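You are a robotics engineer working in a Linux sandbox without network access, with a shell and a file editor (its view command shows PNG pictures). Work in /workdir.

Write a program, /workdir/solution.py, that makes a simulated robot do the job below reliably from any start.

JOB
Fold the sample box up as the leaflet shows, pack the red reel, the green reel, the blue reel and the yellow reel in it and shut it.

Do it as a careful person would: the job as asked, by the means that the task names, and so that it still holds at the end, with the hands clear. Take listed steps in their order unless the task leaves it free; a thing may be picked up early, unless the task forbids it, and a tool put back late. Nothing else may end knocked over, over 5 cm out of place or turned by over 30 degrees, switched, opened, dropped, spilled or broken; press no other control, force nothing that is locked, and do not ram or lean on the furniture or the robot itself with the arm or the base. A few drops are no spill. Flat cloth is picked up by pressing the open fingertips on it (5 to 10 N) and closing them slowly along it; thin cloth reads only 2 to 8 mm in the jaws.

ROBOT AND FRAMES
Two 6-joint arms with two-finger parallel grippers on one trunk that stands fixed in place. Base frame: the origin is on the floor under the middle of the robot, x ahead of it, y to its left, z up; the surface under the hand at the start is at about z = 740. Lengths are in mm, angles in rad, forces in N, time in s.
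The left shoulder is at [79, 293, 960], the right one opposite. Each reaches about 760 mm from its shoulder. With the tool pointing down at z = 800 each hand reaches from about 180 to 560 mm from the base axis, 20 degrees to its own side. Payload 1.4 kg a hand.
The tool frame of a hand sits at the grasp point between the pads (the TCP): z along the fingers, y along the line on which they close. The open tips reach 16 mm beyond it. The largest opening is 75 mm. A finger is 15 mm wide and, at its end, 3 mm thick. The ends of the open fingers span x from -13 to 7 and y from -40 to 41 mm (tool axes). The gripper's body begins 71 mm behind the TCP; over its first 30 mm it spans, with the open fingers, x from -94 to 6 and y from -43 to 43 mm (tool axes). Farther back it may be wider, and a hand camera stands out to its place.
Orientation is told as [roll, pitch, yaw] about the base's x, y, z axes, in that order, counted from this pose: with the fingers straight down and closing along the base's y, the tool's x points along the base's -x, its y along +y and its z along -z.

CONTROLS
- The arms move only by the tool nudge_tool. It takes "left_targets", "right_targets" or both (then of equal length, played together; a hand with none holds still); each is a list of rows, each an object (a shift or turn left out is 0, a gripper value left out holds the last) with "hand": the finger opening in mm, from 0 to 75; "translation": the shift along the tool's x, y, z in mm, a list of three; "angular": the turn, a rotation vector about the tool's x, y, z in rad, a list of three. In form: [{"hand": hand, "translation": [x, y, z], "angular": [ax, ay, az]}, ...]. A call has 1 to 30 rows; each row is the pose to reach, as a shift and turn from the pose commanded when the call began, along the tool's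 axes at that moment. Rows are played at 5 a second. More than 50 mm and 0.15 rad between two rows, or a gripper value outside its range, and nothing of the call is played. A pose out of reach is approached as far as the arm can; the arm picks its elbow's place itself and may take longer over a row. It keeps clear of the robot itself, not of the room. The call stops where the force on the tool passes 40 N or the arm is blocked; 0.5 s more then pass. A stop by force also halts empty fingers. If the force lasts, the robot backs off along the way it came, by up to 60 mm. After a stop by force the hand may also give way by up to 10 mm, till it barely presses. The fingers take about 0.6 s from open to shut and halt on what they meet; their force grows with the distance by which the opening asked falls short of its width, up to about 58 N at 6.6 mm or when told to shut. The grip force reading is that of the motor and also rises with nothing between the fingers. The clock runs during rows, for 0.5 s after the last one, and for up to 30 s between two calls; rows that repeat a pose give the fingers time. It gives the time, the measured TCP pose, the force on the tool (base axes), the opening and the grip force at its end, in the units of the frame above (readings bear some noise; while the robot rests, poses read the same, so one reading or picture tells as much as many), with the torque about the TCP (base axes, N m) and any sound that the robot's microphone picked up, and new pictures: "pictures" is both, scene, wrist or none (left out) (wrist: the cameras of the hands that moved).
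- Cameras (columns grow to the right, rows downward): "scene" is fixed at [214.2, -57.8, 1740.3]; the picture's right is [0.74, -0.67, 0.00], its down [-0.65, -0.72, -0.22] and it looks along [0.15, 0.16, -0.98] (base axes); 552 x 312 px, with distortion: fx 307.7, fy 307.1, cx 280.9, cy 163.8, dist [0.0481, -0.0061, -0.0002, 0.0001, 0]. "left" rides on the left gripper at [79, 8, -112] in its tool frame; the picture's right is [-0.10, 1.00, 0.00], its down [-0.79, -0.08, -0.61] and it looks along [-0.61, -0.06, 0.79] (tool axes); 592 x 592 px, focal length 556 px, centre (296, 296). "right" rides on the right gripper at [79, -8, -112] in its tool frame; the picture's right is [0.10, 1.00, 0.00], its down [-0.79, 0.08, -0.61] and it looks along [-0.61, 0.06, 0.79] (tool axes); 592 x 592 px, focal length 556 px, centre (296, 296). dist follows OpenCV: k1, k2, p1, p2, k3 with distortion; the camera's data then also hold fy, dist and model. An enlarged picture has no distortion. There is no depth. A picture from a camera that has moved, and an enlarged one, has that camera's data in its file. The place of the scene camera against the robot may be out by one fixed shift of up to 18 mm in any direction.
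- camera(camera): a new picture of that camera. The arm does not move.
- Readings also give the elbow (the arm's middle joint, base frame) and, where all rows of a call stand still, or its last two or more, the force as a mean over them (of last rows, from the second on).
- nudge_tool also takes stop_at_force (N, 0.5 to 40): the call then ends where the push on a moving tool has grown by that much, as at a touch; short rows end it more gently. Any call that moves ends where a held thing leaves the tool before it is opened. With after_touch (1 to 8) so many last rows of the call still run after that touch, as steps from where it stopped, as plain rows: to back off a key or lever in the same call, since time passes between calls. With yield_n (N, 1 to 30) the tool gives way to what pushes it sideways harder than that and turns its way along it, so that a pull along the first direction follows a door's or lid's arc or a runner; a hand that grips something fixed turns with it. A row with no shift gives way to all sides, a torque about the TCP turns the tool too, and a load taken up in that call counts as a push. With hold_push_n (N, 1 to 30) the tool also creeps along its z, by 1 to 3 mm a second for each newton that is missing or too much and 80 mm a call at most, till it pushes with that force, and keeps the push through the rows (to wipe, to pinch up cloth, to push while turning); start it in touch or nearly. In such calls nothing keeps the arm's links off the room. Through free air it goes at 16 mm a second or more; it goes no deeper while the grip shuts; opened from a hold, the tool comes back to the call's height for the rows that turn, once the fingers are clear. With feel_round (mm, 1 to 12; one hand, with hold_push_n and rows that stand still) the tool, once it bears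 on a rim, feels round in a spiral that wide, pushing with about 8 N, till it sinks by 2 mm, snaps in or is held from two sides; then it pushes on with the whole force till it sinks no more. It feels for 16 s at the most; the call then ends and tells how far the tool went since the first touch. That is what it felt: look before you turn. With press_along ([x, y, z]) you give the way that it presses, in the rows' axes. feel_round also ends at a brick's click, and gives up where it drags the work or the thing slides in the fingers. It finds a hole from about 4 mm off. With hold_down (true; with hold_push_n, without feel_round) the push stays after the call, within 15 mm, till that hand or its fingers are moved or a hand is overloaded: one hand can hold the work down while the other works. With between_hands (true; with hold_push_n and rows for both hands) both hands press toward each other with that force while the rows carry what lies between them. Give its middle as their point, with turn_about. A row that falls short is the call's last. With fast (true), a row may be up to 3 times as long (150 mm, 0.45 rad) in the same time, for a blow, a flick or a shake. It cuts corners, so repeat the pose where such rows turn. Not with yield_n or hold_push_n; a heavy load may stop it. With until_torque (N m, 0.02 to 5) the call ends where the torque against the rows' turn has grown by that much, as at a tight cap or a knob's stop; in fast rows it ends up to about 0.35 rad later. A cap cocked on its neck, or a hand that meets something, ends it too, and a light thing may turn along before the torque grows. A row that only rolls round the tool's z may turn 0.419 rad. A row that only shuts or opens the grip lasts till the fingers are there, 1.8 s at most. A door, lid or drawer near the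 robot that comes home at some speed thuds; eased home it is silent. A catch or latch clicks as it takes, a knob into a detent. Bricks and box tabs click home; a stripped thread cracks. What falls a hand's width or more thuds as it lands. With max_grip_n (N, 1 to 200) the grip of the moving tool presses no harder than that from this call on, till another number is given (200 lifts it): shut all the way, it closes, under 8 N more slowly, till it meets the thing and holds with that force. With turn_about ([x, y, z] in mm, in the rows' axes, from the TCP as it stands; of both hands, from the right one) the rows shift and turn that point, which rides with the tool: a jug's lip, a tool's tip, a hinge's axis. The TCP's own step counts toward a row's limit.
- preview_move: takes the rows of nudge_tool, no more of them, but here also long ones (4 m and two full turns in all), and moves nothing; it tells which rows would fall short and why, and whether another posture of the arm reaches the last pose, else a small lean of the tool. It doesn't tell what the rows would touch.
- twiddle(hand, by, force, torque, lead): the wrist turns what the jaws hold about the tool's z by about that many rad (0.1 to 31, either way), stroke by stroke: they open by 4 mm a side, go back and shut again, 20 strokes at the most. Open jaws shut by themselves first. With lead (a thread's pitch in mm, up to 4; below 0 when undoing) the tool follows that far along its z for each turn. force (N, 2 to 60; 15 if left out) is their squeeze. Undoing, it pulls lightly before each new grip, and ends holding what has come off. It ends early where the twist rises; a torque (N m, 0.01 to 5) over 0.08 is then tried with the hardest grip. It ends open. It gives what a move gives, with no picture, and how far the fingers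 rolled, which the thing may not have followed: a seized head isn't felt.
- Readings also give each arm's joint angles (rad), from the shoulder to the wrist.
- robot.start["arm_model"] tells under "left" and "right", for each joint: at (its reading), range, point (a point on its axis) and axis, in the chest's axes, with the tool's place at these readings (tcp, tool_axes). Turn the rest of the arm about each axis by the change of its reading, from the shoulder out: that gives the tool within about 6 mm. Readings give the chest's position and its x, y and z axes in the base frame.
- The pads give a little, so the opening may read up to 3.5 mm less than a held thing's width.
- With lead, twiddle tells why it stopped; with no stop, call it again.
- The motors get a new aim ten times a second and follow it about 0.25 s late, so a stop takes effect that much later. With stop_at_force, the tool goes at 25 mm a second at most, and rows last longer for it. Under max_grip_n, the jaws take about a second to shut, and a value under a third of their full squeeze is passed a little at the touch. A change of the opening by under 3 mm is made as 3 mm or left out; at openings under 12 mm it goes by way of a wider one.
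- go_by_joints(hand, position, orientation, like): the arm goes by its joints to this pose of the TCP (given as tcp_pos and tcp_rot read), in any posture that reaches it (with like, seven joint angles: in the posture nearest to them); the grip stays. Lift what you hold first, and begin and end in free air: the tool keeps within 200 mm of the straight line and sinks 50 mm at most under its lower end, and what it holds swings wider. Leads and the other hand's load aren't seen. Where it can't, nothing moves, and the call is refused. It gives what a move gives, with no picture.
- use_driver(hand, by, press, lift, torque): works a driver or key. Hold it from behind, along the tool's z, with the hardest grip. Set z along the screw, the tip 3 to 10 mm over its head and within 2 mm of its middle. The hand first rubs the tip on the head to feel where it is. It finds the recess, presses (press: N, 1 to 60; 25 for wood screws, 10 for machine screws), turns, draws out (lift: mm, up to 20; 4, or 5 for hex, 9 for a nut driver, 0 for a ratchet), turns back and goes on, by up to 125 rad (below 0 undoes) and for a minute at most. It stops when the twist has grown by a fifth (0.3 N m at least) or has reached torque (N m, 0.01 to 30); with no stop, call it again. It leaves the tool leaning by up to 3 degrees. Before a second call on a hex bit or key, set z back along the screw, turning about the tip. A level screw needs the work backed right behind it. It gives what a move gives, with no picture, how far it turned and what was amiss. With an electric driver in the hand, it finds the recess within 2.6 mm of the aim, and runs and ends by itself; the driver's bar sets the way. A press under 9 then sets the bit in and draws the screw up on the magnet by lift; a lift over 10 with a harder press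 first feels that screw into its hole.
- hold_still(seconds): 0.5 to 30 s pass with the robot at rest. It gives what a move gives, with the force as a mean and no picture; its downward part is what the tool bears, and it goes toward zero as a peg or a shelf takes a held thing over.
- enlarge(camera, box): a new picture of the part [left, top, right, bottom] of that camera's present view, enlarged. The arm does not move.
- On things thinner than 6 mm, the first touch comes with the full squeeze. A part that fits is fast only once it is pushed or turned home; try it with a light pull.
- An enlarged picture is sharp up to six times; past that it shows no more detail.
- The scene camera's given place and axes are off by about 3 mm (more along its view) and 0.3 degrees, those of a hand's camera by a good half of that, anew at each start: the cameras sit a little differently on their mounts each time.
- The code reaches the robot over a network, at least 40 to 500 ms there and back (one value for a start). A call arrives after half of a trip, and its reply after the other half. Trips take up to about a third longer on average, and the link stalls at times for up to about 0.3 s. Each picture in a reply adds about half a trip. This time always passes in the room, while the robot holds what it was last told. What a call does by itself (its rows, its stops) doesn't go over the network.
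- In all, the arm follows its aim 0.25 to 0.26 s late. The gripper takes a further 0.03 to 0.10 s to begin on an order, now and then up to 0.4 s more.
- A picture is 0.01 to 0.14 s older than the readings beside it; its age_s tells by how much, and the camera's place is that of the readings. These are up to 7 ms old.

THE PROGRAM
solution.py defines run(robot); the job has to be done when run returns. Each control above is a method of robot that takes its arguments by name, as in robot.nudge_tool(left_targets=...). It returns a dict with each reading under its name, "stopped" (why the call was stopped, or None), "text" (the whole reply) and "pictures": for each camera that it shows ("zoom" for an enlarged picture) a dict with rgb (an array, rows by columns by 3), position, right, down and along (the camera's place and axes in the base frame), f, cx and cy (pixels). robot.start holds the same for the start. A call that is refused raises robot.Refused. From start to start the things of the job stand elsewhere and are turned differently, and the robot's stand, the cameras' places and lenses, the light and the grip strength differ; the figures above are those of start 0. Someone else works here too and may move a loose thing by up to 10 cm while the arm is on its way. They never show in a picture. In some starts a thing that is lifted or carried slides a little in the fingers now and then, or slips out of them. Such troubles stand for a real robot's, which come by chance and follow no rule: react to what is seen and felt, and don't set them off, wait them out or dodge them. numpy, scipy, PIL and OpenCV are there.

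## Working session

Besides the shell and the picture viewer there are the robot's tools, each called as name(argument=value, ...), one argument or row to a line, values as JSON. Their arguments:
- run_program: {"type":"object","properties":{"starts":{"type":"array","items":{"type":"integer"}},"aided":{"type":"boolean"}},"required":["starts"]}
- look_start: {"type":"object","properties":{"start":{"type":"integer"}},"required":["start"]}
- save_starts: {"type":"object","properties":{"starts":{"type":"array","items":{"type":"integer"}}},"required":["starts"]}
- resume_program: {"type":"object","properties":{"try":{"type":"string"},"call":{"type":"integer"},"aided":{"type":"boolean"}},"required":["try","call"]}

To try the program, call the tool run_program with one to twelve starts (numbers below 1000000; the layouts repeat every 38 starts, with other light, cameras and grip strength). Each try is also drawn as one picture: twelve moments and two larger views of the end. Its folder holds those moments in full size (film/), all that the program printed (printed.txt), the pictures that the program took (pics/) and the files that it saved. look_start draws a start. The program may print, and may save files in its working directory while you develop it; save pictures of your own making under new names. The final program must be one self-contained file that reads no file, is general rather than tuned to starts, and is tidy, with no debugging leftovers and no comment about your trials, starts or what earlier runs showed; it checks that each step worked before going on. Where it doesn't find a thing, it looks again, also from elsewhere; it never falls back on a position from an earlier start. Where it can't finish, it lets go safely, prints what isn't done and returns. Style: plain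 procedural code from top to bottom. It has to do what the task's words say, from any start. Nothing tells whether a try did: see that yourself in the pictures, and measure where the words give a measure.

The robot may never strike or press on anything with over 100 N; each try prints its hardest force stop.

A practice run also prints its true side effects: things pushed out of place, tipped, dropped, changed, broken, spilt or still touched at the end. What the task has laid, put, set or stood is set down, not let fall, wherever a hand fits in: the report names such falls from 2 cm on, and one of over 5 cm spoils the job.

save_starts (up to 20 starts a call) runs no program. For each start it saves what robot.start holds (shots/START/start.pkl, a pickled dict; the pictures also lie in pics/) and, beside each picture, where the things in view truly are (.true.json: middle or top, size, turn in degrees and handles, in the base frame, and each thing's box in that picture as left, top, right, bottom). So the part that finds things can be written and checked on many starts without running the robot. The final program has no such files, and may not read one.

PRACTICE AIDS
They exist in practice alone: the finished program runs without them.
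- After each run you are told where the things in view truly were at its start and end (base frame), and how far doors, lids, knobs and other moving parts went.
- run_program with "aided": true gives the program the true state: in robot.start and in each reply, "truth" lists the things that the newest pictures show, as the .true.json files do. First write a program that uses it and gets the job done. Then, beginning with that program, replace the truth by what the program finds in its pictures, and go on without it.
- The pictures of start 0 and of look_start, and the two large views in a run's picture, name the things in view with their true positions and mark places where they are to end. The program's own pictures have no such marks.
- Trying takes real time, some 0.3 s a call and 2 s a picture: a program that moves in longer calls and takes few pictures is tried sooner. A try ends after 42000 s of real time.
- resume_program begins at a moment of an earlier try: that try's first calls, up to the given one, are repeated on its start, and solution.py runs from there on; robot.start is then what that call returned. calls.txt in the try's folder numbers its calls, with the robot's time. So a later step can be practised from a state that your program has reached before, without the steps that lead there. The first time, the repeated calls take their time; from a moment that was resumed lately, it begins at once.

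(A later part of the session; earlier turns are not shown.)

resume_program(
  try="050_start7",
  call=157,
  aided=true,
)

```text
start 7: the program crashed; ended at 419 s after 13 calls; force stops 0; side effects: none; picture: runs/055_start7/film.png
truly, at the start (base frame, mm): sample box middle [306.0, -21.0, 741.0], turned -90.0 degrees; reel middle [336.0, 304.0, 754.0], turned 93.0 degrees; sample box inside top [307.0, -21.0, 743.0], turned -90.0 degrees; reel middle [246.0, 299.0, 754.0], turned 93.0 degrees; reel middle [303.0, -382.0, 754.0], turned -19.0 degrees; reel middle [332.0, -297.0, 754.0], turned -19.0 degrees; sample box left side middle [305.0, 85.0, 741.0], turned to -0.0 degrees (shut 90.0, open 0.0); sample box right back ear middle [401.0, -126.0, 741.0], turned to 0.0 degrees (shut 90.0, open 0.0); sample box right side middle [306.0, -126.0, 741.0], turned to -0.0 degrees (shut 90.0, open 0.0); sample box left back ear middle [400.0, 85.0, 741.0], turned to 0.0 degrees (shut 90.0, open 0.0); sample box left front ear middle [207.0, 84.0, 741.0], turned to -0.0 degrees (shut 90.0, open 0.0); sample box back wall middle [401.0, -20.0, 741.0], turned to -0.0 degrees (shut 90.0, open 0.0); sample box right lid wing middle [495.0, -115.0, 741.0], turned to 0.0 degrees (shut 90.0, open 0.0); sample box right front ear middle [209.0, -127.0, 741.0], turned to -0.0 degrees (shut 90.0, open 0.0); sample box front wall middle [210.0, -21.0, 741.0], turned to -0.0 degrees (shut 90.0, open 0.0); second sample tray middle [318.0, -340.0, 746.0], turned -19.0 degrees
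truly, at the end (base frame, mm): sample box middle [381.0, -22.0, 742.0], turned -90.0 degrees; reel middle [336.0, 304.0, 754.0], turned 93.0 degrees; sample box inside top [383.0, -22.0, 743.0], turned -90.0 degrees; reel middle [246.0, 299.0, 754.0], turned 93.0 degrees; reel middle [303.0, -382.0, 754.0], turned -19.0 degrees; reel middle [332.0, -297.0, 754.0], turned -19.0 degrees; sample box right back ear middle [448.0, -85.0, 773.0], turned to 94.8 degrees (shut 90.0, open 0.0); sample box right side middle [382.0, -111.0, 765.0], turned to 72.3 degrees (shut 90.0, open 0.0); sample box left back ear middle [447.0, 41.0, 772.0], turned to 95.1 degrees (shut 90.0, open 0.0); sample box back wall middle [477.0, -21.0, 742.0], turned to -0.0 degrees (shut 90.0, open 0.0); sample box right front ear middle [315.0, -83.0, 773.0], turned to 93.6 degrees (shut 90.0, open 0.0); sample box left side middle [381.0, 66.0, 765.0], turned to 73.6 degrees (shut 90.0, open 0.0); sample box left front ear middle [315.0, 38.0, 773.0], turned to 94.6 degrees (shut 90.0, open 0.0); sample box front wall middle [289.0, -22.0, 754.0], turned to 31.2 degrees (shut 90.0, open 0.0); sample box wall top middle [266.0, -22.0, 768.0], turned to 1.3 degrees (shut 90.0, open 0.0); sample box inner wall middle [243.0, -23.0, 783.0], turned to 1.2 degrees (shut 90.0, open 0.0)
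truly, parts that move: sample box left side turns from 90 (shut) to 0 (open) degrees: -0 at the start, -0 to 85.4 on the way, 73.6 at the end; sample box right back ear turns from 90 (shut) to 0 (open) degrees: 0 at the start, 0 to 94.9 on the way, 94.8 at the end; sample box right side turns from 90 (shut) to 0 (open) degrees: -0 at the start, -0 to 72.3 on the way, 72.3 at the end; sample box left back ear turns from 90 (shut) to 0 (open) degrees: 0 at the start, 0 to 95.1 on the way, 95.1 at the end; sample box left front ear turns from 90 (shut) to 0 (open) degrees: -0 at the start, -0 to 96 on the way, 94.6 at the end; sample box back wall turns from 90 (shut) to 0 (open) degrees: -0 at the start, -1.1 to 0.2 on the way, -0 at the end; sample box right lid wing turns from 90 (shut) to 0 (open) degrees: 0 at the start, 0 to 0 on the way, 0 at the end; sample box right front ear turns from 90 (shut) to 0 (open) degrees: -0 at the start, -0 to 94.9 on the way, 93.6 at the end
grip #161 l e[-3,2,-3] F[-1,2,2] o1.9 g58 | 307,-21,742 y1 t0 lfe=96 ls=73 lbe=95 rfe=95 rs=72 rbe=95 
tip #164 l e[-6,3,-7] F[1,0,4] o2.3 g57 | 391,-18,807 y-1 t66 lfe=95 ls=85 front=66 lbe=95 rfe=94 rs=72 rbe=95 
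now #167 | 381,-22,742 y0 t0 lfe=95 ls=74 front=31 lbe=95 rfe=94 rs=72 
  . match right 26 112
Traceback (most recent call last):
  File "solution.py", line 809, in run
    relocate('right', flat_panels()); park('right')
    ~~~~~~~~^^^^^^^^^^^^^^^^^^^^^^^^
  File "solution.py", line 491, in relocate
    raise Trouble('the box is not where it should be')
<run_path>.Trouble: the box is not where it should be
```

```bash
cd /workdir; cp runs/055_start7/pics/*_right.png pics/a.png; ls runs/055_start7/pics
```

```text
194_zoom.json
194_zoom.png
198_scene.json
198_scene.png
201_scene.json
201_scene.png
204_scene.json
204_scene.png
207_right.json
207_right.png
```

View /workdir/pics/a.png

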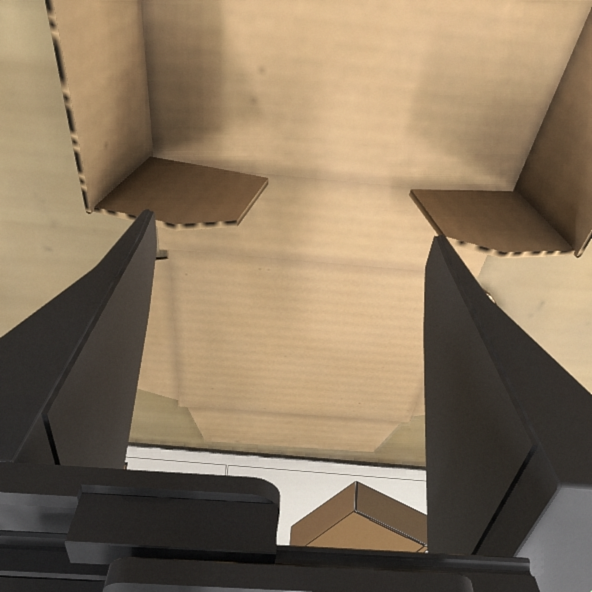

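```bash
cd /workdir; ls; ls src dev ck; cat b.sh; wc -l src/*.py; cat src/a_arm.py
```

```text
b.sh
ck
dev
go.sh
mk.sh
mont.py
pics
rect.py
runs
shots
solution.py
src
start0
summ.py
ck:
b_left_side.pkl
cal314.pkl
cal7.pkl
ears.pkl
ears7.pkl
front7.pkl
over7.pkl
probe.pkl
sides.pkl
sides7.pkl
up7.pkl

dev:
aid.py
cal0.pkl
cal1.pkl
e1.py
e10.py
e11.py
e12.py
e13.py
e14.py
e15.py
e2.py
e3.py
e4.py
e5.py
e6.py
e7.py
e8.py
e9.py
kin.py
load.py
mock.py
mot.py
mot2.py
steps.py
t1.py
t10.py
t11.py
t12.py
t13.py
t14.py
t2.py
t3.py
t4.py
t5.py
t6.py
t7.py
t8.py
t9.py
vis.py

src:
a_arm.py
b_eye.py
c_steps.py
c_z_front.py
e1.py
e2.py
e3.py
e4.py
e5.py
e6.py
y_aid.py
#!/bin/bash
# usage: b.sh experiment [mock start]
cd /workdir; cat src/a_arm.py src/b_eye.py src/c_*.py src/y_aid.py src/$1.py > solution.py
MOCK=1 python3 dev/mock.py ${2:-18} 2>&1 | grep -v -e "^ *[~^]" -e "^  File" -e Traceback | tail -${3:-8}
  273 src/a_arm.py
  225 src/b_eye.py
  178 src/c_steps.py
   61 src/c_z_front.py
   10 src/e1.py
    6 src/e2.py
   12 src/e3.py
   21 src/e4.py
    8 src/e5.py
    8 src/e6.py
   67 src/y_aid.py
  869 total
"""Folds a roll-front mailer from its flat blank, packs four reels in it and shuts it.

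Lengths are in mm.  The box frame has its origin on the table under the middle of the box's
floor, u towards the lid, v to the left and z up.
"""
from types import SimpleNamespace

import cv2
import numpy as np
from scipy.optimize import least_squares
from scipy.spatial.transform import Rotation

TABLE = 740.0
HANDS = ('left', 'right')
SIDE = {'left': 1, 'right': -1}
HAND_ON = {1: 'left', -1: 'right'}
X, Y, UP = np.eye(3)

now = SimpleNamespace(robot=None, reply=None, box=None, folds={}, arms={}, views=[], sounds='')


class Trouble(Exception):
    """A step did not go as planned."""


# ---------------------------------------------------------------- kinematics

JOINTS = [0, 1, 3, 4, 5, 6]                                  # the joints that move
STIFFNESS = np.array([80, 80, 80, 10, 10, 10.0])             # N m / rad
FRICTION = np.array([4, 13, 11, 10, 8, 8.0]) / 1000          # rad by which a joint trails its aim
PLAY = np.array([2.4, 0, 0, 0, 0, 0]) / 1000                 # backlash behind the encoders, rad
FLEX = 0.1                                                   # give behind the encoders, as a share of the motor's
# An arm's errors: joint zeros, shift and turn of its foot, shift and turn of its camera.
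ERROR_SPREAD = np.array([.01, .03, .03, .06, .03, .03, 8, 4, 3, .012, .02, .025, 1.3, 1.3, 1.3, .003, .003, .003])


def turn(axis, angle):
    x, y, z = axis
    cross = np.array([[0, -z, y], [z, 0, -x], [-y, x, 0]])
    return np.eye(3) + np.sin(angle) * cross + (1 - np.cos(angle)) * cross @ cross


def matrix(rotvec):
    return Rotation.from_rotvec(rotvec).as_matrix()


def vector(rotation):
    return Rotation.from_matrix(rotation).as_rotvec()


DOWN = np.diag([-1.0, 1.0, -1.0])


def facing(heading, lean=0.0):
    """Tool axes with the camera looking along the heading and the fingers leaning that way."""
    return turn(UP, heading) @ turn(Y, -lean) @ DOWN


def forward(arm, q):
    """Nominal tool position, tool axes and Jacobian at the joint angles q."""
    R, shift, points, axes = np.eye(3), np.zeros(3), [], []
    for point, axis, angle in zip(arm.points, arm.axes, q - arm.zero):
        points.append(R @ point + shift)
        axes.append(R @ axis)
        step = turn(axis, angle)
        shift, R = shift + R @ (point - step @ point), R @ step
    p, axes = R @ arm.tcp + shift, np.array(axes)
    return p, R @ arm.tool, np.vstack([np.cross(axes, p - np.array(points)).T, axes.T])


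def inverse(arm, p, R, q):
    """Joint angles near q that put the tool at a true pose, and how far they miss it."""
    foot, tilt = arm.points[0], matrix(arm.error[9:12])
    p, R = foot + tilt.T @ (p - foot - arm.error[6:9]), tilt.T @ R
    weight = np.array([1, 1, 1, 200, 200, 200.0])
    for _ in range(60):
        at, axes, J = forward(arm, q)
        miss = np.r_[p - at, vector(R @ axes.T)] * weight
        if np.abs(miss).max() < .05:
            break
        J = J * weight[:, None]
        step = np.linalg.solve(J.T @ J + 25 * np.eye(6), J.T @ miss)
        q = q + step * min(1, .4 / np.abs(step).max())
    return q, np.abs(miss).max()


def true_pose(arm, q, error=None):
    """Tool pose at the true joint angles q, with the foot where it really stands."""
    error = arm.error if error is None else error
    p, R, _ = forward(arm, q)
    foot, tilt = arm.points[0], matrix(error[9:12])
    return foot + error[6:9] + tilt @ (p - foot), tilt @ R


def joints_read(hand):
    return np.array(now.reply[hand + '_joint angles'])[JOINTS]


def joints_unflexed(hand):
    """The joint readings, less the give that the encoders do not see."""
    arm, q = now.arms[hand], joints_read(hand)
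    return q - FLEX * (arm.aim - q) - PLAY * arm.trail / FRICTION


def tool_pose(hand):
    arm = now.arms[hand]
    return true_pose(arm, joints_unflexed(hand) + arm.error[:6])


def opening(hand):
    return now.reply[hand + '_opening']


# ---------------------------------------------------------------- motion

def call(control, **arguments):
    try:
        reply = getattr(now.robot, control)(**arguments)
    except now.robot.Refused as refusal:
        raise Trouble(f'{control} was refused: {refusal}')
    if 'left_tcp_pos' in reply:
        now.reply = reply
    now.sounds += ' '.join(line for line in reply['text'].split('\n') if 'sound' in line)
    return reply


def way(at, axes, tip=(0, 0, 0), push=(0, 0, 0), jaw=None, rows=None, twist=(0, 0, 0)):
    """A waypoint: the tool point `tip` is to be at `at`, and to give the force `push` and the torque `twist` (N mm)."""
    return dict(at=np.array(at, float), axes=axes, tip=np.array(tip, float), push=np.array(push, float), jaw=jaw, rows=rows,
                twist=np.array(twist, float))


def anchor(hand):
    """Makes the arm's present pose its commanded one, so that the next rows start from a known pose."""
    arm = now.arms[hand]
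    position, orientation = now.reply[hand + '_tcp_pos'], now.reply[hand + '_tcp_rot']
    arm.aim, arm.trail = joints_read(hand), np.zeros(6)
    call('go_by_joints', hand=hand, position=list(position), orientation=list(orientation))
    arm.sent = np.array(position), Rotation.from_euler('xyz', orientation).as_matrix() @ DOWN
    arm.q = arm.aim + arm.error[:6]
    arm.goal = way(*true_pose(arm, arm.q))


def set_up(robot):
    now.robot, now.reply = robot, robot.start
    chest = np.array(robot.start['chest position'])
    for hand in HANDS:
        model = robot.start['arm_model'][hand]
        axes = np.array(model['axis'])[JOINTS]
        now.arms[hand] = SimpleNamespace(
            zero=np.array(model['at'])[JOINTS], limits=np.array(model['range'])[JOINTS],
            points=np.array(model['point'])[JOINTS] + chest, axes=axes / np.linalg.norm(axes, axis=1)[:, None],
            tcp=np.array(model['tcp']) + chest, tool=Rotation.from_matrix(np.array(model['tool_axes']).T).as_matrix(),
            error=np.zeros(18))
        anchor(hand)


def between(start, end, step, angle, least=1):
    """Poses from just after `start` up to `end`, at most a step and an angle apart."""
    swing = vector(start[1].T @ end[1])
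    n = int(max(least, np.ceil(np.linalg.norm(end[0] - start[0]) / step), np.ceil(np.linalg.norm(swing) / angle)))
    return [(start[0] + (end[0] - start[0]) * i / n, start[1] @ matrix(swing * i / n)) for i in range(1, n + 1)]


def filled_in(hand, ways, step):
    """One waypoint for each row of the path through `ways`."""
    last, rows = now.arms[hand].goal, []
    for w in ways:
        if w['jaw'] is None:
            w = dict(w, jaw=last['jaw'])
        jaw = opening(hand) if last['jaw'] is None else last['jaw']
        start = last['at'] + last['axes'] @ (w['tip'] - last['tip']), last['axes']
        poses = between(start, (w['at'], w['axes']), step, .11, w['rows'] or max(1, np.linalg.norm(w['push'] - last['push']) // 6))
        for i, (at, axes) in enumerate(poses, 1):
            share = i / len(poses)
            push, twist = (last[key] + (w[key] - last[key]) * share for key in ('push', 'twist'))
            rows.append(way(at, axes, w['tip'], push, None if w['jaw'] is None else jaw + (w['jaw'] - jaw) * share, twist=twist))
        last = w
    return rows


def aims(hand, rows):
    """For each row the joints' aim, led by their friction and by the give that its push needs."""
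    arm = now.arms[hand]
    q, trail, out = arm.q, arm.trail, []
    for row in rows:
        reached, miss = inverse(arm, row['at'] - row['axes'] @ row['tip'], row['axes'], q)
        q, trail = reached, np.clip(trail + 3 * (reached - q), -FRICTION, FRICTION)
        _, R, J = forward(arm, q)
        torque = J.T @ np.r_[row['push'], np.cross(R @ row['tip'], row['push']) + row['twist']] / 1000
        aim = q - arm.error[:6] + (1 + FLEX) * (trail + torque / STIFFNESS) + PLAY * trail / FRICTION
        room = np.minimum(aim - arm.limits[:, 0], arm.limits[:, 1] - aim).min()
        out.append(SimpleNamespace(q=q, trail=trail, aim=aim, goal=row, room=room if miss < 1 else -1, pose=forward(arm, aim)[:2]))
    return out


def move(step=30, settle=1, options=None, **paths):
    """Moves the named hands through their waypoints together."""
    rows = {hand: filled_in(hand, ways if isinstance(ways, list) else [ways], step) for hand, ways in paths.items()}
    count = max(map(len, rows.values())) + settle
    plans = {hand: aims(hand, r + r[-1:] * (count - len(r))) for hand, r in rows.items()}
    for hand, plan in plans.items():
        if min(row.room for row in plan) < 0:
            raise Trouble(f'the {hand} hand cannot reach {min(plan, key=lambda row: row.room).goal["at"].round()}')
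    fine = {hand: [] for hand in plans}
    for i in range(count):
        last = {hand: fine[hand][-1][0] if i else now.arms[hand].sent for hand in plans}
        parts = max(len(between(last[hand], plan[i].pose, 48, .145)) for hand, plan in plans.items())
        for hand, plan in plans.items():
            fine[hand] += [(pose, plan[i]) for pose in between(last[hand], plan[i].pose, 48, .145, parts)]
    for first in range(0, len(next(iter(fine.values()))), 30):
        play({hand: path[first:first + 30] for hand, path in fine.items()}, options or {})


def play(paths, options):
    targets = {}
    for hand, path in paths.items():
        start, axes = now.arms[hand].sent
        targets[hand + '_targets'] = [
            dict(translation=(axes.T @ (p - start)).tolist(), angular=vector(axes.T @ R).tolist(),
                 **({} if row.goal['jaw'] is None else {'hand': float(np.clip(row.goal['jaw'], 0, 75))}))
            for (p, R), row in path]
    reply = call('nudge_tool', **targets, **options)
    for hand, path in paths.items():
        arm = now.arms[hand]
        arm.sent, row = path[-1]
        arm.q, arm.trail, arm.aim, arm.goal = row.q, row.trail, row.aim, row.goal
    if reply['stopped'] or 'out of reach' in reply['text']:
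        raise Trouble(f"a move was cut short: {reply['stopped'] or 'out of reach'}")


def travel(hand, goal, height=885):
    """Waypoints up, across in joint space and down to the goal."""
    arm = now.arms[hand]
    ends = []
    for w in arm.goal, goal:
        p = w['at'] - w['axes'] @ w['tip']
        ends.append((np.array([p[0], p[1], max(p[2], height)]), w['axes']))
    start = inverse(arm, *ends[0], arm.q)[0]
    end = posture(hand, *ends[1])
    shares = np.linspace(0, 1, int(np.abs(end - start).max() / .15) + 2)
    ways = [way(*true_pose(arm, start + (end - start) * share)) for share in shares]
    for w in ways[1:]:
        w['at'][2] = max(w['at'][2], height)
    ways[-1]['jaw'] = goal['jaw']
    return ways + [goal]


def posture(hand, p, R):
    """The elbow-up joint angles for a pose, with the wrist rolled the short way."""
    arm = now.arms[hand]
    reach = p - arm.points[0]
    azimuth = np.arctan2(reach[1], reach[0])
    heading = np.arctan2(-R[0, 1], R[1, 1])
    roll = (heading - azimuth + np.pi) % (2 * np.pi) - np.pi
    sense = np.sign(arm.axes[0][2])
    return inverse(arm, p, R, np.array([sense * azimuth, .6, 1.7, 1, 1.57, -sense * roll]))[0]


def park(*hands):
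    for hand in hands:
        move(**{hand: travel(hand, way([250, SIDE[hand] * 300, 930], facing(0), jaw=75))})


def in_box(u, v, z):
    """A point of the box frame in the base frame."""
    return turn(UP, now.box[2]) @ [u, v, z] + [now.box[0], now.box[1], TABLE]


def with_box(axes):
    """Axes or a direction of the box frame in the base frame."""
    return turn(UP, now.box[2]) @ axes
```

```bash
cd /workdir; cat src/b_eye.py
```

```text
# ---------------------------------------------------------------- the blank

CARD = 2.8


def both_sides(cuts):
    return cuts + [[(u, -v) for u, v in reversed(cut)] for cut in cuts]


# Panel: its parent, a point and the axis of its crease, and its cut edges (card on the left hand).
PANELS = {
    'base': (None, (0, 0), (1, 0), both_sides([[(-67, 26.3), (-67, 62.7), (-62.1, 62.7), (-62.1, 26.3), (-67, 26.3)]])),
    'front': ('base', (-71.6, 0), (0, 1), both_sides([[(-76, 81.8), (-119, 81.8)]])),
    'top': ('front', (-119.7, 0), (0, 1), both_sides([[(-120, 78.2), (-126, 78.2)]])),
    'inner': ('top', (-126.4, 0), (0, 1), both_sides([[(-127, 78.2), (-170.7, 75.3), (-170.7, 61), (-173.9, 59.5),
                                                       (-173.9, 28.5), (-170.7, 27), (-170.7, 0)]])),
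    'back': ('base', (71.5, 0), (0, -1), both_sides([[(119, 80.8), (72, 80.8)]])),
    'lid': ('back', (119.6, 0), (0, -1), both_sides([[(250.7, 76.8), (244, 76.8)]])),
    'tuck': ('lid', (250.7, 0), (0, -1), both_sides([[(290.2, 0), (290.2, 60.3), (251, 71.5)]])),
    'left side': ('base', (0, 81.5), (1, 0), [[(67.7, 128.1), (-67.7, 128.1)]]),
    'left front ear': ('left side', (-68.2, 0), (0, 1), [[(-68.5, 126.4), (-107, 126.4), (-127, 116.2), (-127, 83.9), (-68.5, 83.9)]]),
    'left back ear': ('left side', (68.2, 0), (0, -1), [[(68.5, 84.1), (122.6, 84.1), (122.6, 117), (103.5, 126.4), (68.5, 126.4)]]),
    'left wing': ('lid', (0, 76.9), (1, 0), [[(243.5, 77.5), (229, 115.8), (168.5, 115.8), (155, 108.5), (139.5, 98),
                                              (131, 90), (126.5, 83), (125, 77.5)]]),
}
PANELS.update({
    name.replace('left', 'right'): (parent.replace('left', 'right'), (at[0], -at[1]), (-axis[0], axis[1]), both_sides(cuts)[1:])
    for name, (parent, at, axis, cuts) in PANELS.items() if 'left' in name})


def panel_pose(name, folds):
    """Turn and shift that take a panel's middle plane from the flat blank to its folded place."""
    parent, at, axis, _ = PANELS[name]
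    if parent is None:
        return np.eye(3), UP * CARD / 2
    R, shift = panel_pose(parent, folds)
    hinge, fold = np.array([*at, 0]), turn([*axis, 0], np.radians(folds.get(name, 0)))
    return R @ fold, shift + R @ (hinge - fold @ hinge)


def flat_edges(names, step=3):
    """Points along the upper cut edges of flat panels, and the edges' outward normals."""
    points, along = [], []
    for cut in (cut for name in names for cut in PANELS[name][3]):
        for a, b in zip(cut, cut[1:]):
            a, b = np.array([*a, CARD]), np.array([*b, CARD])
            length = np.linalg.norm(b - a)
            n = max(1, int(length / step))
            points += [a + (b - a) * (i + .5) / n for i in range(n)]
            along += [(b - a) / length] * n
    return np.array(points), np.cross(along, UP)


def placed(points, box):
    return points @ turn(UP, box[2]).T + [box[0], box[1], TABLE]


# ---------------------------------------------------------------- pictures

def shoot(hand):
    """A hand camera's picture, with what is needed to tell where it was taken from."""
    view = dict(call('camera', camera=hand)['pictures'][hand], hand=hand, q=joints_unflexed(hand))
    p, R, _ = forward(now.arms[hand], joints_read(hand))
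    axes = Rotation.from_matrix(np.column_stack([view['right'], view['down'], view['along']])).as_matrix()
    view['mount'] = R.T @ (view['position'] - p), R.T @ axes
    return view


def camera_pose(view, error=None):
    arm = now.arms[view['hand']]
    error = arm.error if error is None else error
    p, R = true_pose(arm, view['q'] + error[:6], error)
    return p + R @ (view['mount'][0] + error[12:15]), R @ matrix(error[15:18]) @ view['mount'][1]


def project(view, pose, points):
    d = (points - pose[0]) @ pose[1]
    return view['f'] * d[..., :2] / np.maximum(d[..., 2:], 1) + [view['cx'] - .5, view['cy'] - .5]


def edge_maps(view, blur):
    """Slopes of brightness and of hue, where the picture shows card or table top, and that mask."""
    rgb = np.asarray(view['rgb']).astype(np.float32)
    bright = np.log(cv2.GaussianBlur(rgb, (0, 0), blur) + 8)[..., 1]
    hue = np.log(cv2.GaussianBlur(rgb, (0, 0), max(blur, 1.5)) + 8) @ np.float32([1, -1.45, .45])
    r, g, b = cv2.split(cv2.GaussianBlur(rgb, (0, 0), 1))
    warm = ((r > 1.15 * b) & (g > 55) & (r > .98 * g)).astype(np.uint8)
    warm = cv2.morphologyEx(warm, cv2.MORPH_CLOSE, cv2.getStructuringElement(cv2.MORPH_ELLIPSE, (19, 19)))
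    warm = cv2.erode(warm, np.ones((7, 7)), borderValue=0).astype(np.float32)
    slopes = [cv2.Sobel(image, cv2.CV_32F, dx, 1 - dx) * gain / 8 * warm
              for image, gain in ((bright, blur / .03), (hue, max(blur, 1.5) / .012)) for dx in (1, 0)]
    return np.stack(slopes, -1), warm


def pixel_edges(view, pose, points, normals):
    """Edge points in the picture, and their outward normals there."""
    pixels = project(view, pose, points)
    along = project(view, pose, points + np.cross(UP, normals)) - pixels
    across = np.stack([along[:, 1], -along[:, 0]], -1) / (np.linalg.norm(along, axis=1, keepdims=True) + 1e-9)
    return pixels, across * np.sign(((project(view, pose, points + normals) - pixels) * across).sum(1))[:, None]


def edge_score(slopes, across):
    bright = -(slopes[..., 0] * across[..., 0] + slopes[..., 1] * across[..., 1])
    hue = -(slopes[..., 2] * across[..., 0] + slopes[..., 3] * across[..., 1])
    return bright / (1 + np.abs(bright) / 2) + .6 * hue / (1 + np.abs(hue))


def sample(image, pixels):
    return cv2.remap(image, pixels[..., 0].astype(np.float32), pixels[..., 1].astype(np.float32), cv2.INTER_LINEAR)


def nudged(pose, change):
    return pose[0] + change[:3], pose[1] @ matrix(change[3:])


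def coarse_match(view, pose, points, normals, span):
    """The camera pose, turned so that the blank's outline falls best on the picture's edges."""
    slopes, _ = edge_maps(view, 2.5)
    height, width = slopes.shape[:2]
    dx, dy = (grid.reshape(-1, 1) for grid in np.meshgrid(*[np.arange(-span, span + 1, 3)] * 2))
    best = -np.inf, pose
    for roll in np.radians(np.arange(-6, 6.1, 1.5)):
        rolled = nudged(pose, np.array([0, 0, 0, 0, 0, roll]))
        pixels, across = pixel_edges(view, rolled, points[::2], normals[::2])
        x, y = ((pixels - [view['cx'], view['cy']]) / view['f']).T.clip(-1, 1)
        columns = (pixels[:, 0] + dx * (1 + x * x) + dy * x * y + .5).clip(0, width - 1).astype(int)
        rows = (pixels[:, 1] + dy * (1 + y * y) + dx * x * y + .5).clip(0, height - 1).astype(int)
        scores = edge_score(slopes[rows, columns], across).sum(1)
        k = scores.argmax()
        if scores[k] > best[0]:
            best = scores[k], nudged(rolled, np.array([0, 0, 0, dy[k, 0], -dx[k, 0], 0]) / view['f'])
    return best[1]


def match_outline(view, names, span=70):
    """Pairs the flat panels' edge points with edges in the picture; None if too few of them agree."""
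    outline, normals = flat_edges(names)
    points, normals = placed(outline, now.box), normals @ turn(UP, now.box[2]).T
    start = coarse_match(view, camera_pose(view), points, normals, span)
    change, spread = np.zeros(6), np.array([10, 10, 10, .05, .05, .05])
    maps = {blur: edge_maps(view, blur) for blur in (1, 2)}
    for reach in 14, 10, 7, 5, 3, 2.5:
        slopes, warm = maps[2 if reach > 6 else 1]
        pixels, across = pixel_edges(view, nudged(start, change), points, normals)
        offsets = np.arange(-reach, reach + .01, .5)
        scores = edge_score(sample(slopes, pixels[:, None] + offsets[:, None] * across[:, None]), across[:, None])
        k = (scores * (1 - .3 * (offsets / reach) ** 2)).argmax(1)
        strength, seen = scores.max(1).clip(0, 1), sample(warm, pixels[:, None])[:, 0] > .9
        use = seen & (strength > .35) & (k > 0) & (k < len(offsets) - 1)
        if use.sum() < 30:
            return None
        match = SimpleNamespace(view=view, points=outline[use], across=across[use], weight=strength[use],
                                pixels=(pixels + offsets[k, None] * across)[use])
        change = least_squares(lambda c: np.r_[misfit(match, nudged(start, c), now.box), c / spread], change,
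                               loss='soft_l1' if reach > 6 else 'cauchy', f_scale=reach / 4, x_scale=spread).x
    agree = (np.abs(misfit(match, nudged(start, change), now.box) / match.weight) < 1.5).sum()
    note('match', view['hand'], agree, seen.sum())
    return match if agree > 50 and agree > .6 * seen.sum() else None


def misfit(match, pose, box):
    pixels = project(match.view, pose, placed(match.points, box))
    return ((pixels - match.pixels) * match.across).sum(1) * match.weight


def fit_errors(matches, box):
    """Fits both arms' errors and the blank's place to all the pictures of the blank."""
    spread = np.r_[ERROR_SPREAD, ERROR_SPREAD, BOX_SPREAD]

    def residuals(x):
        errors = {'left': x[:18], 'right': x[18:36]}
        return np.concatenate([misfit(m, camera_pose(m.view, errors[m.view['hand']]), box + x[36:]) for m in matches] + [x / spread * 3])

    def loss(z):
        soft = np.arange(len(z)) < len(z) - len(spread)
        root = np.where(soft, np.sqrt(1 + z), 1)
        return np.array([np.where(soft, 2 * (root - 1), z), 1 / root, np.where(soft, -.5 / root ** 3, 0)])

    start = np.r_[now.arms['left'].error, now.arms['right'].error, now.box - box]
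    x = least_squares(residuals, start, loss=loss, f_scale=1.5, x_scale=spread, ftol=1e-4).x
    now.box = box + x[36:]
    for hand, error in zip(HANDS, (x[:18], x[18:36])):
        arm = now.arms[hand]
        arm.q, arm.error = arm.q + error[:6] - arm.error[:6], error
        arm.goal = way(*true_pose(arm, arm.q), jaw=arm.goal['jaw'])
    return [float(np.median(np.abs(misfit(m, camera_pose(m.view), now.box) / m.weight))) for m in matches]


BOX_SPREAD = np.array([15, 15, .05])
# Where a left hand's camera studies the blank from: u, v, z, heading, lean and sideways roll.
STUDY = [(-10, 30, 120, 0, 0, 0), (0, 130, 110, -1.5, 0, 0), (120, 110, 80, -1.5, .2, 0), (60, -20, 70, 0, .2, -.55),
         (10, 90, 70, -.3, .1, .45), (20, -30, 110, .7, .1, 0), (30, 120, 100, -2.2, .1, 0)]


def calibrate():
    """Looks at the flat blank from several sides with each hand and fits the arms' errors to that."""
    matches, box = [], now.box
    for hand in HANDS:
        s = SIDE[hand]
        for u, v, z, heading, lean, roll in STUDY:
            axes = with_box(turn(X, s * roll) @ facing(s * heading, lean))
            move(settle=2, **{hand: travel(hand, way(in_box(u, s * v, z), axes, jaw=75), 800)})
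            match = match_outline(shoot(hand), PANELS)
            if match:
                matches.append(match)
                fits = fit_errors(matches, box)
        park(hand)
    note('fits', np.round(fits, 2), now.box, *[(a.error * np.where(ERROR_SPREAD < 1, 1000, 1)).round(0).astype(int).tolist() for a in now.arms.values()])
    return matches


def relocate(hand, names, span=40):
    """Updates the box's place from the flat panels in a hand camera's picture."""
    match = match_outline(shoot(hand), names, span)
    if not match:
        raise Trouble('the box is not where it should be')
    pose = camera_pose(match.view)
    spread = np.array([.5, .5, .5, .002, .002, .002])
    fit = least_squares(lambda x: np.r_[misfit(match, nudged(pose, x[3:]), now.box + x[:3]), 3 * x[3:] / spread], np.zeros(9),
                        loss='soft_l1', f_scale=1.5, x_scale=np.r_[1, 1, .005, spread])
    now.box = now.box + fit.x[:3]
    note('box', now.box[:2].round(1), np.degrees(now.box[2]).round(1))
```

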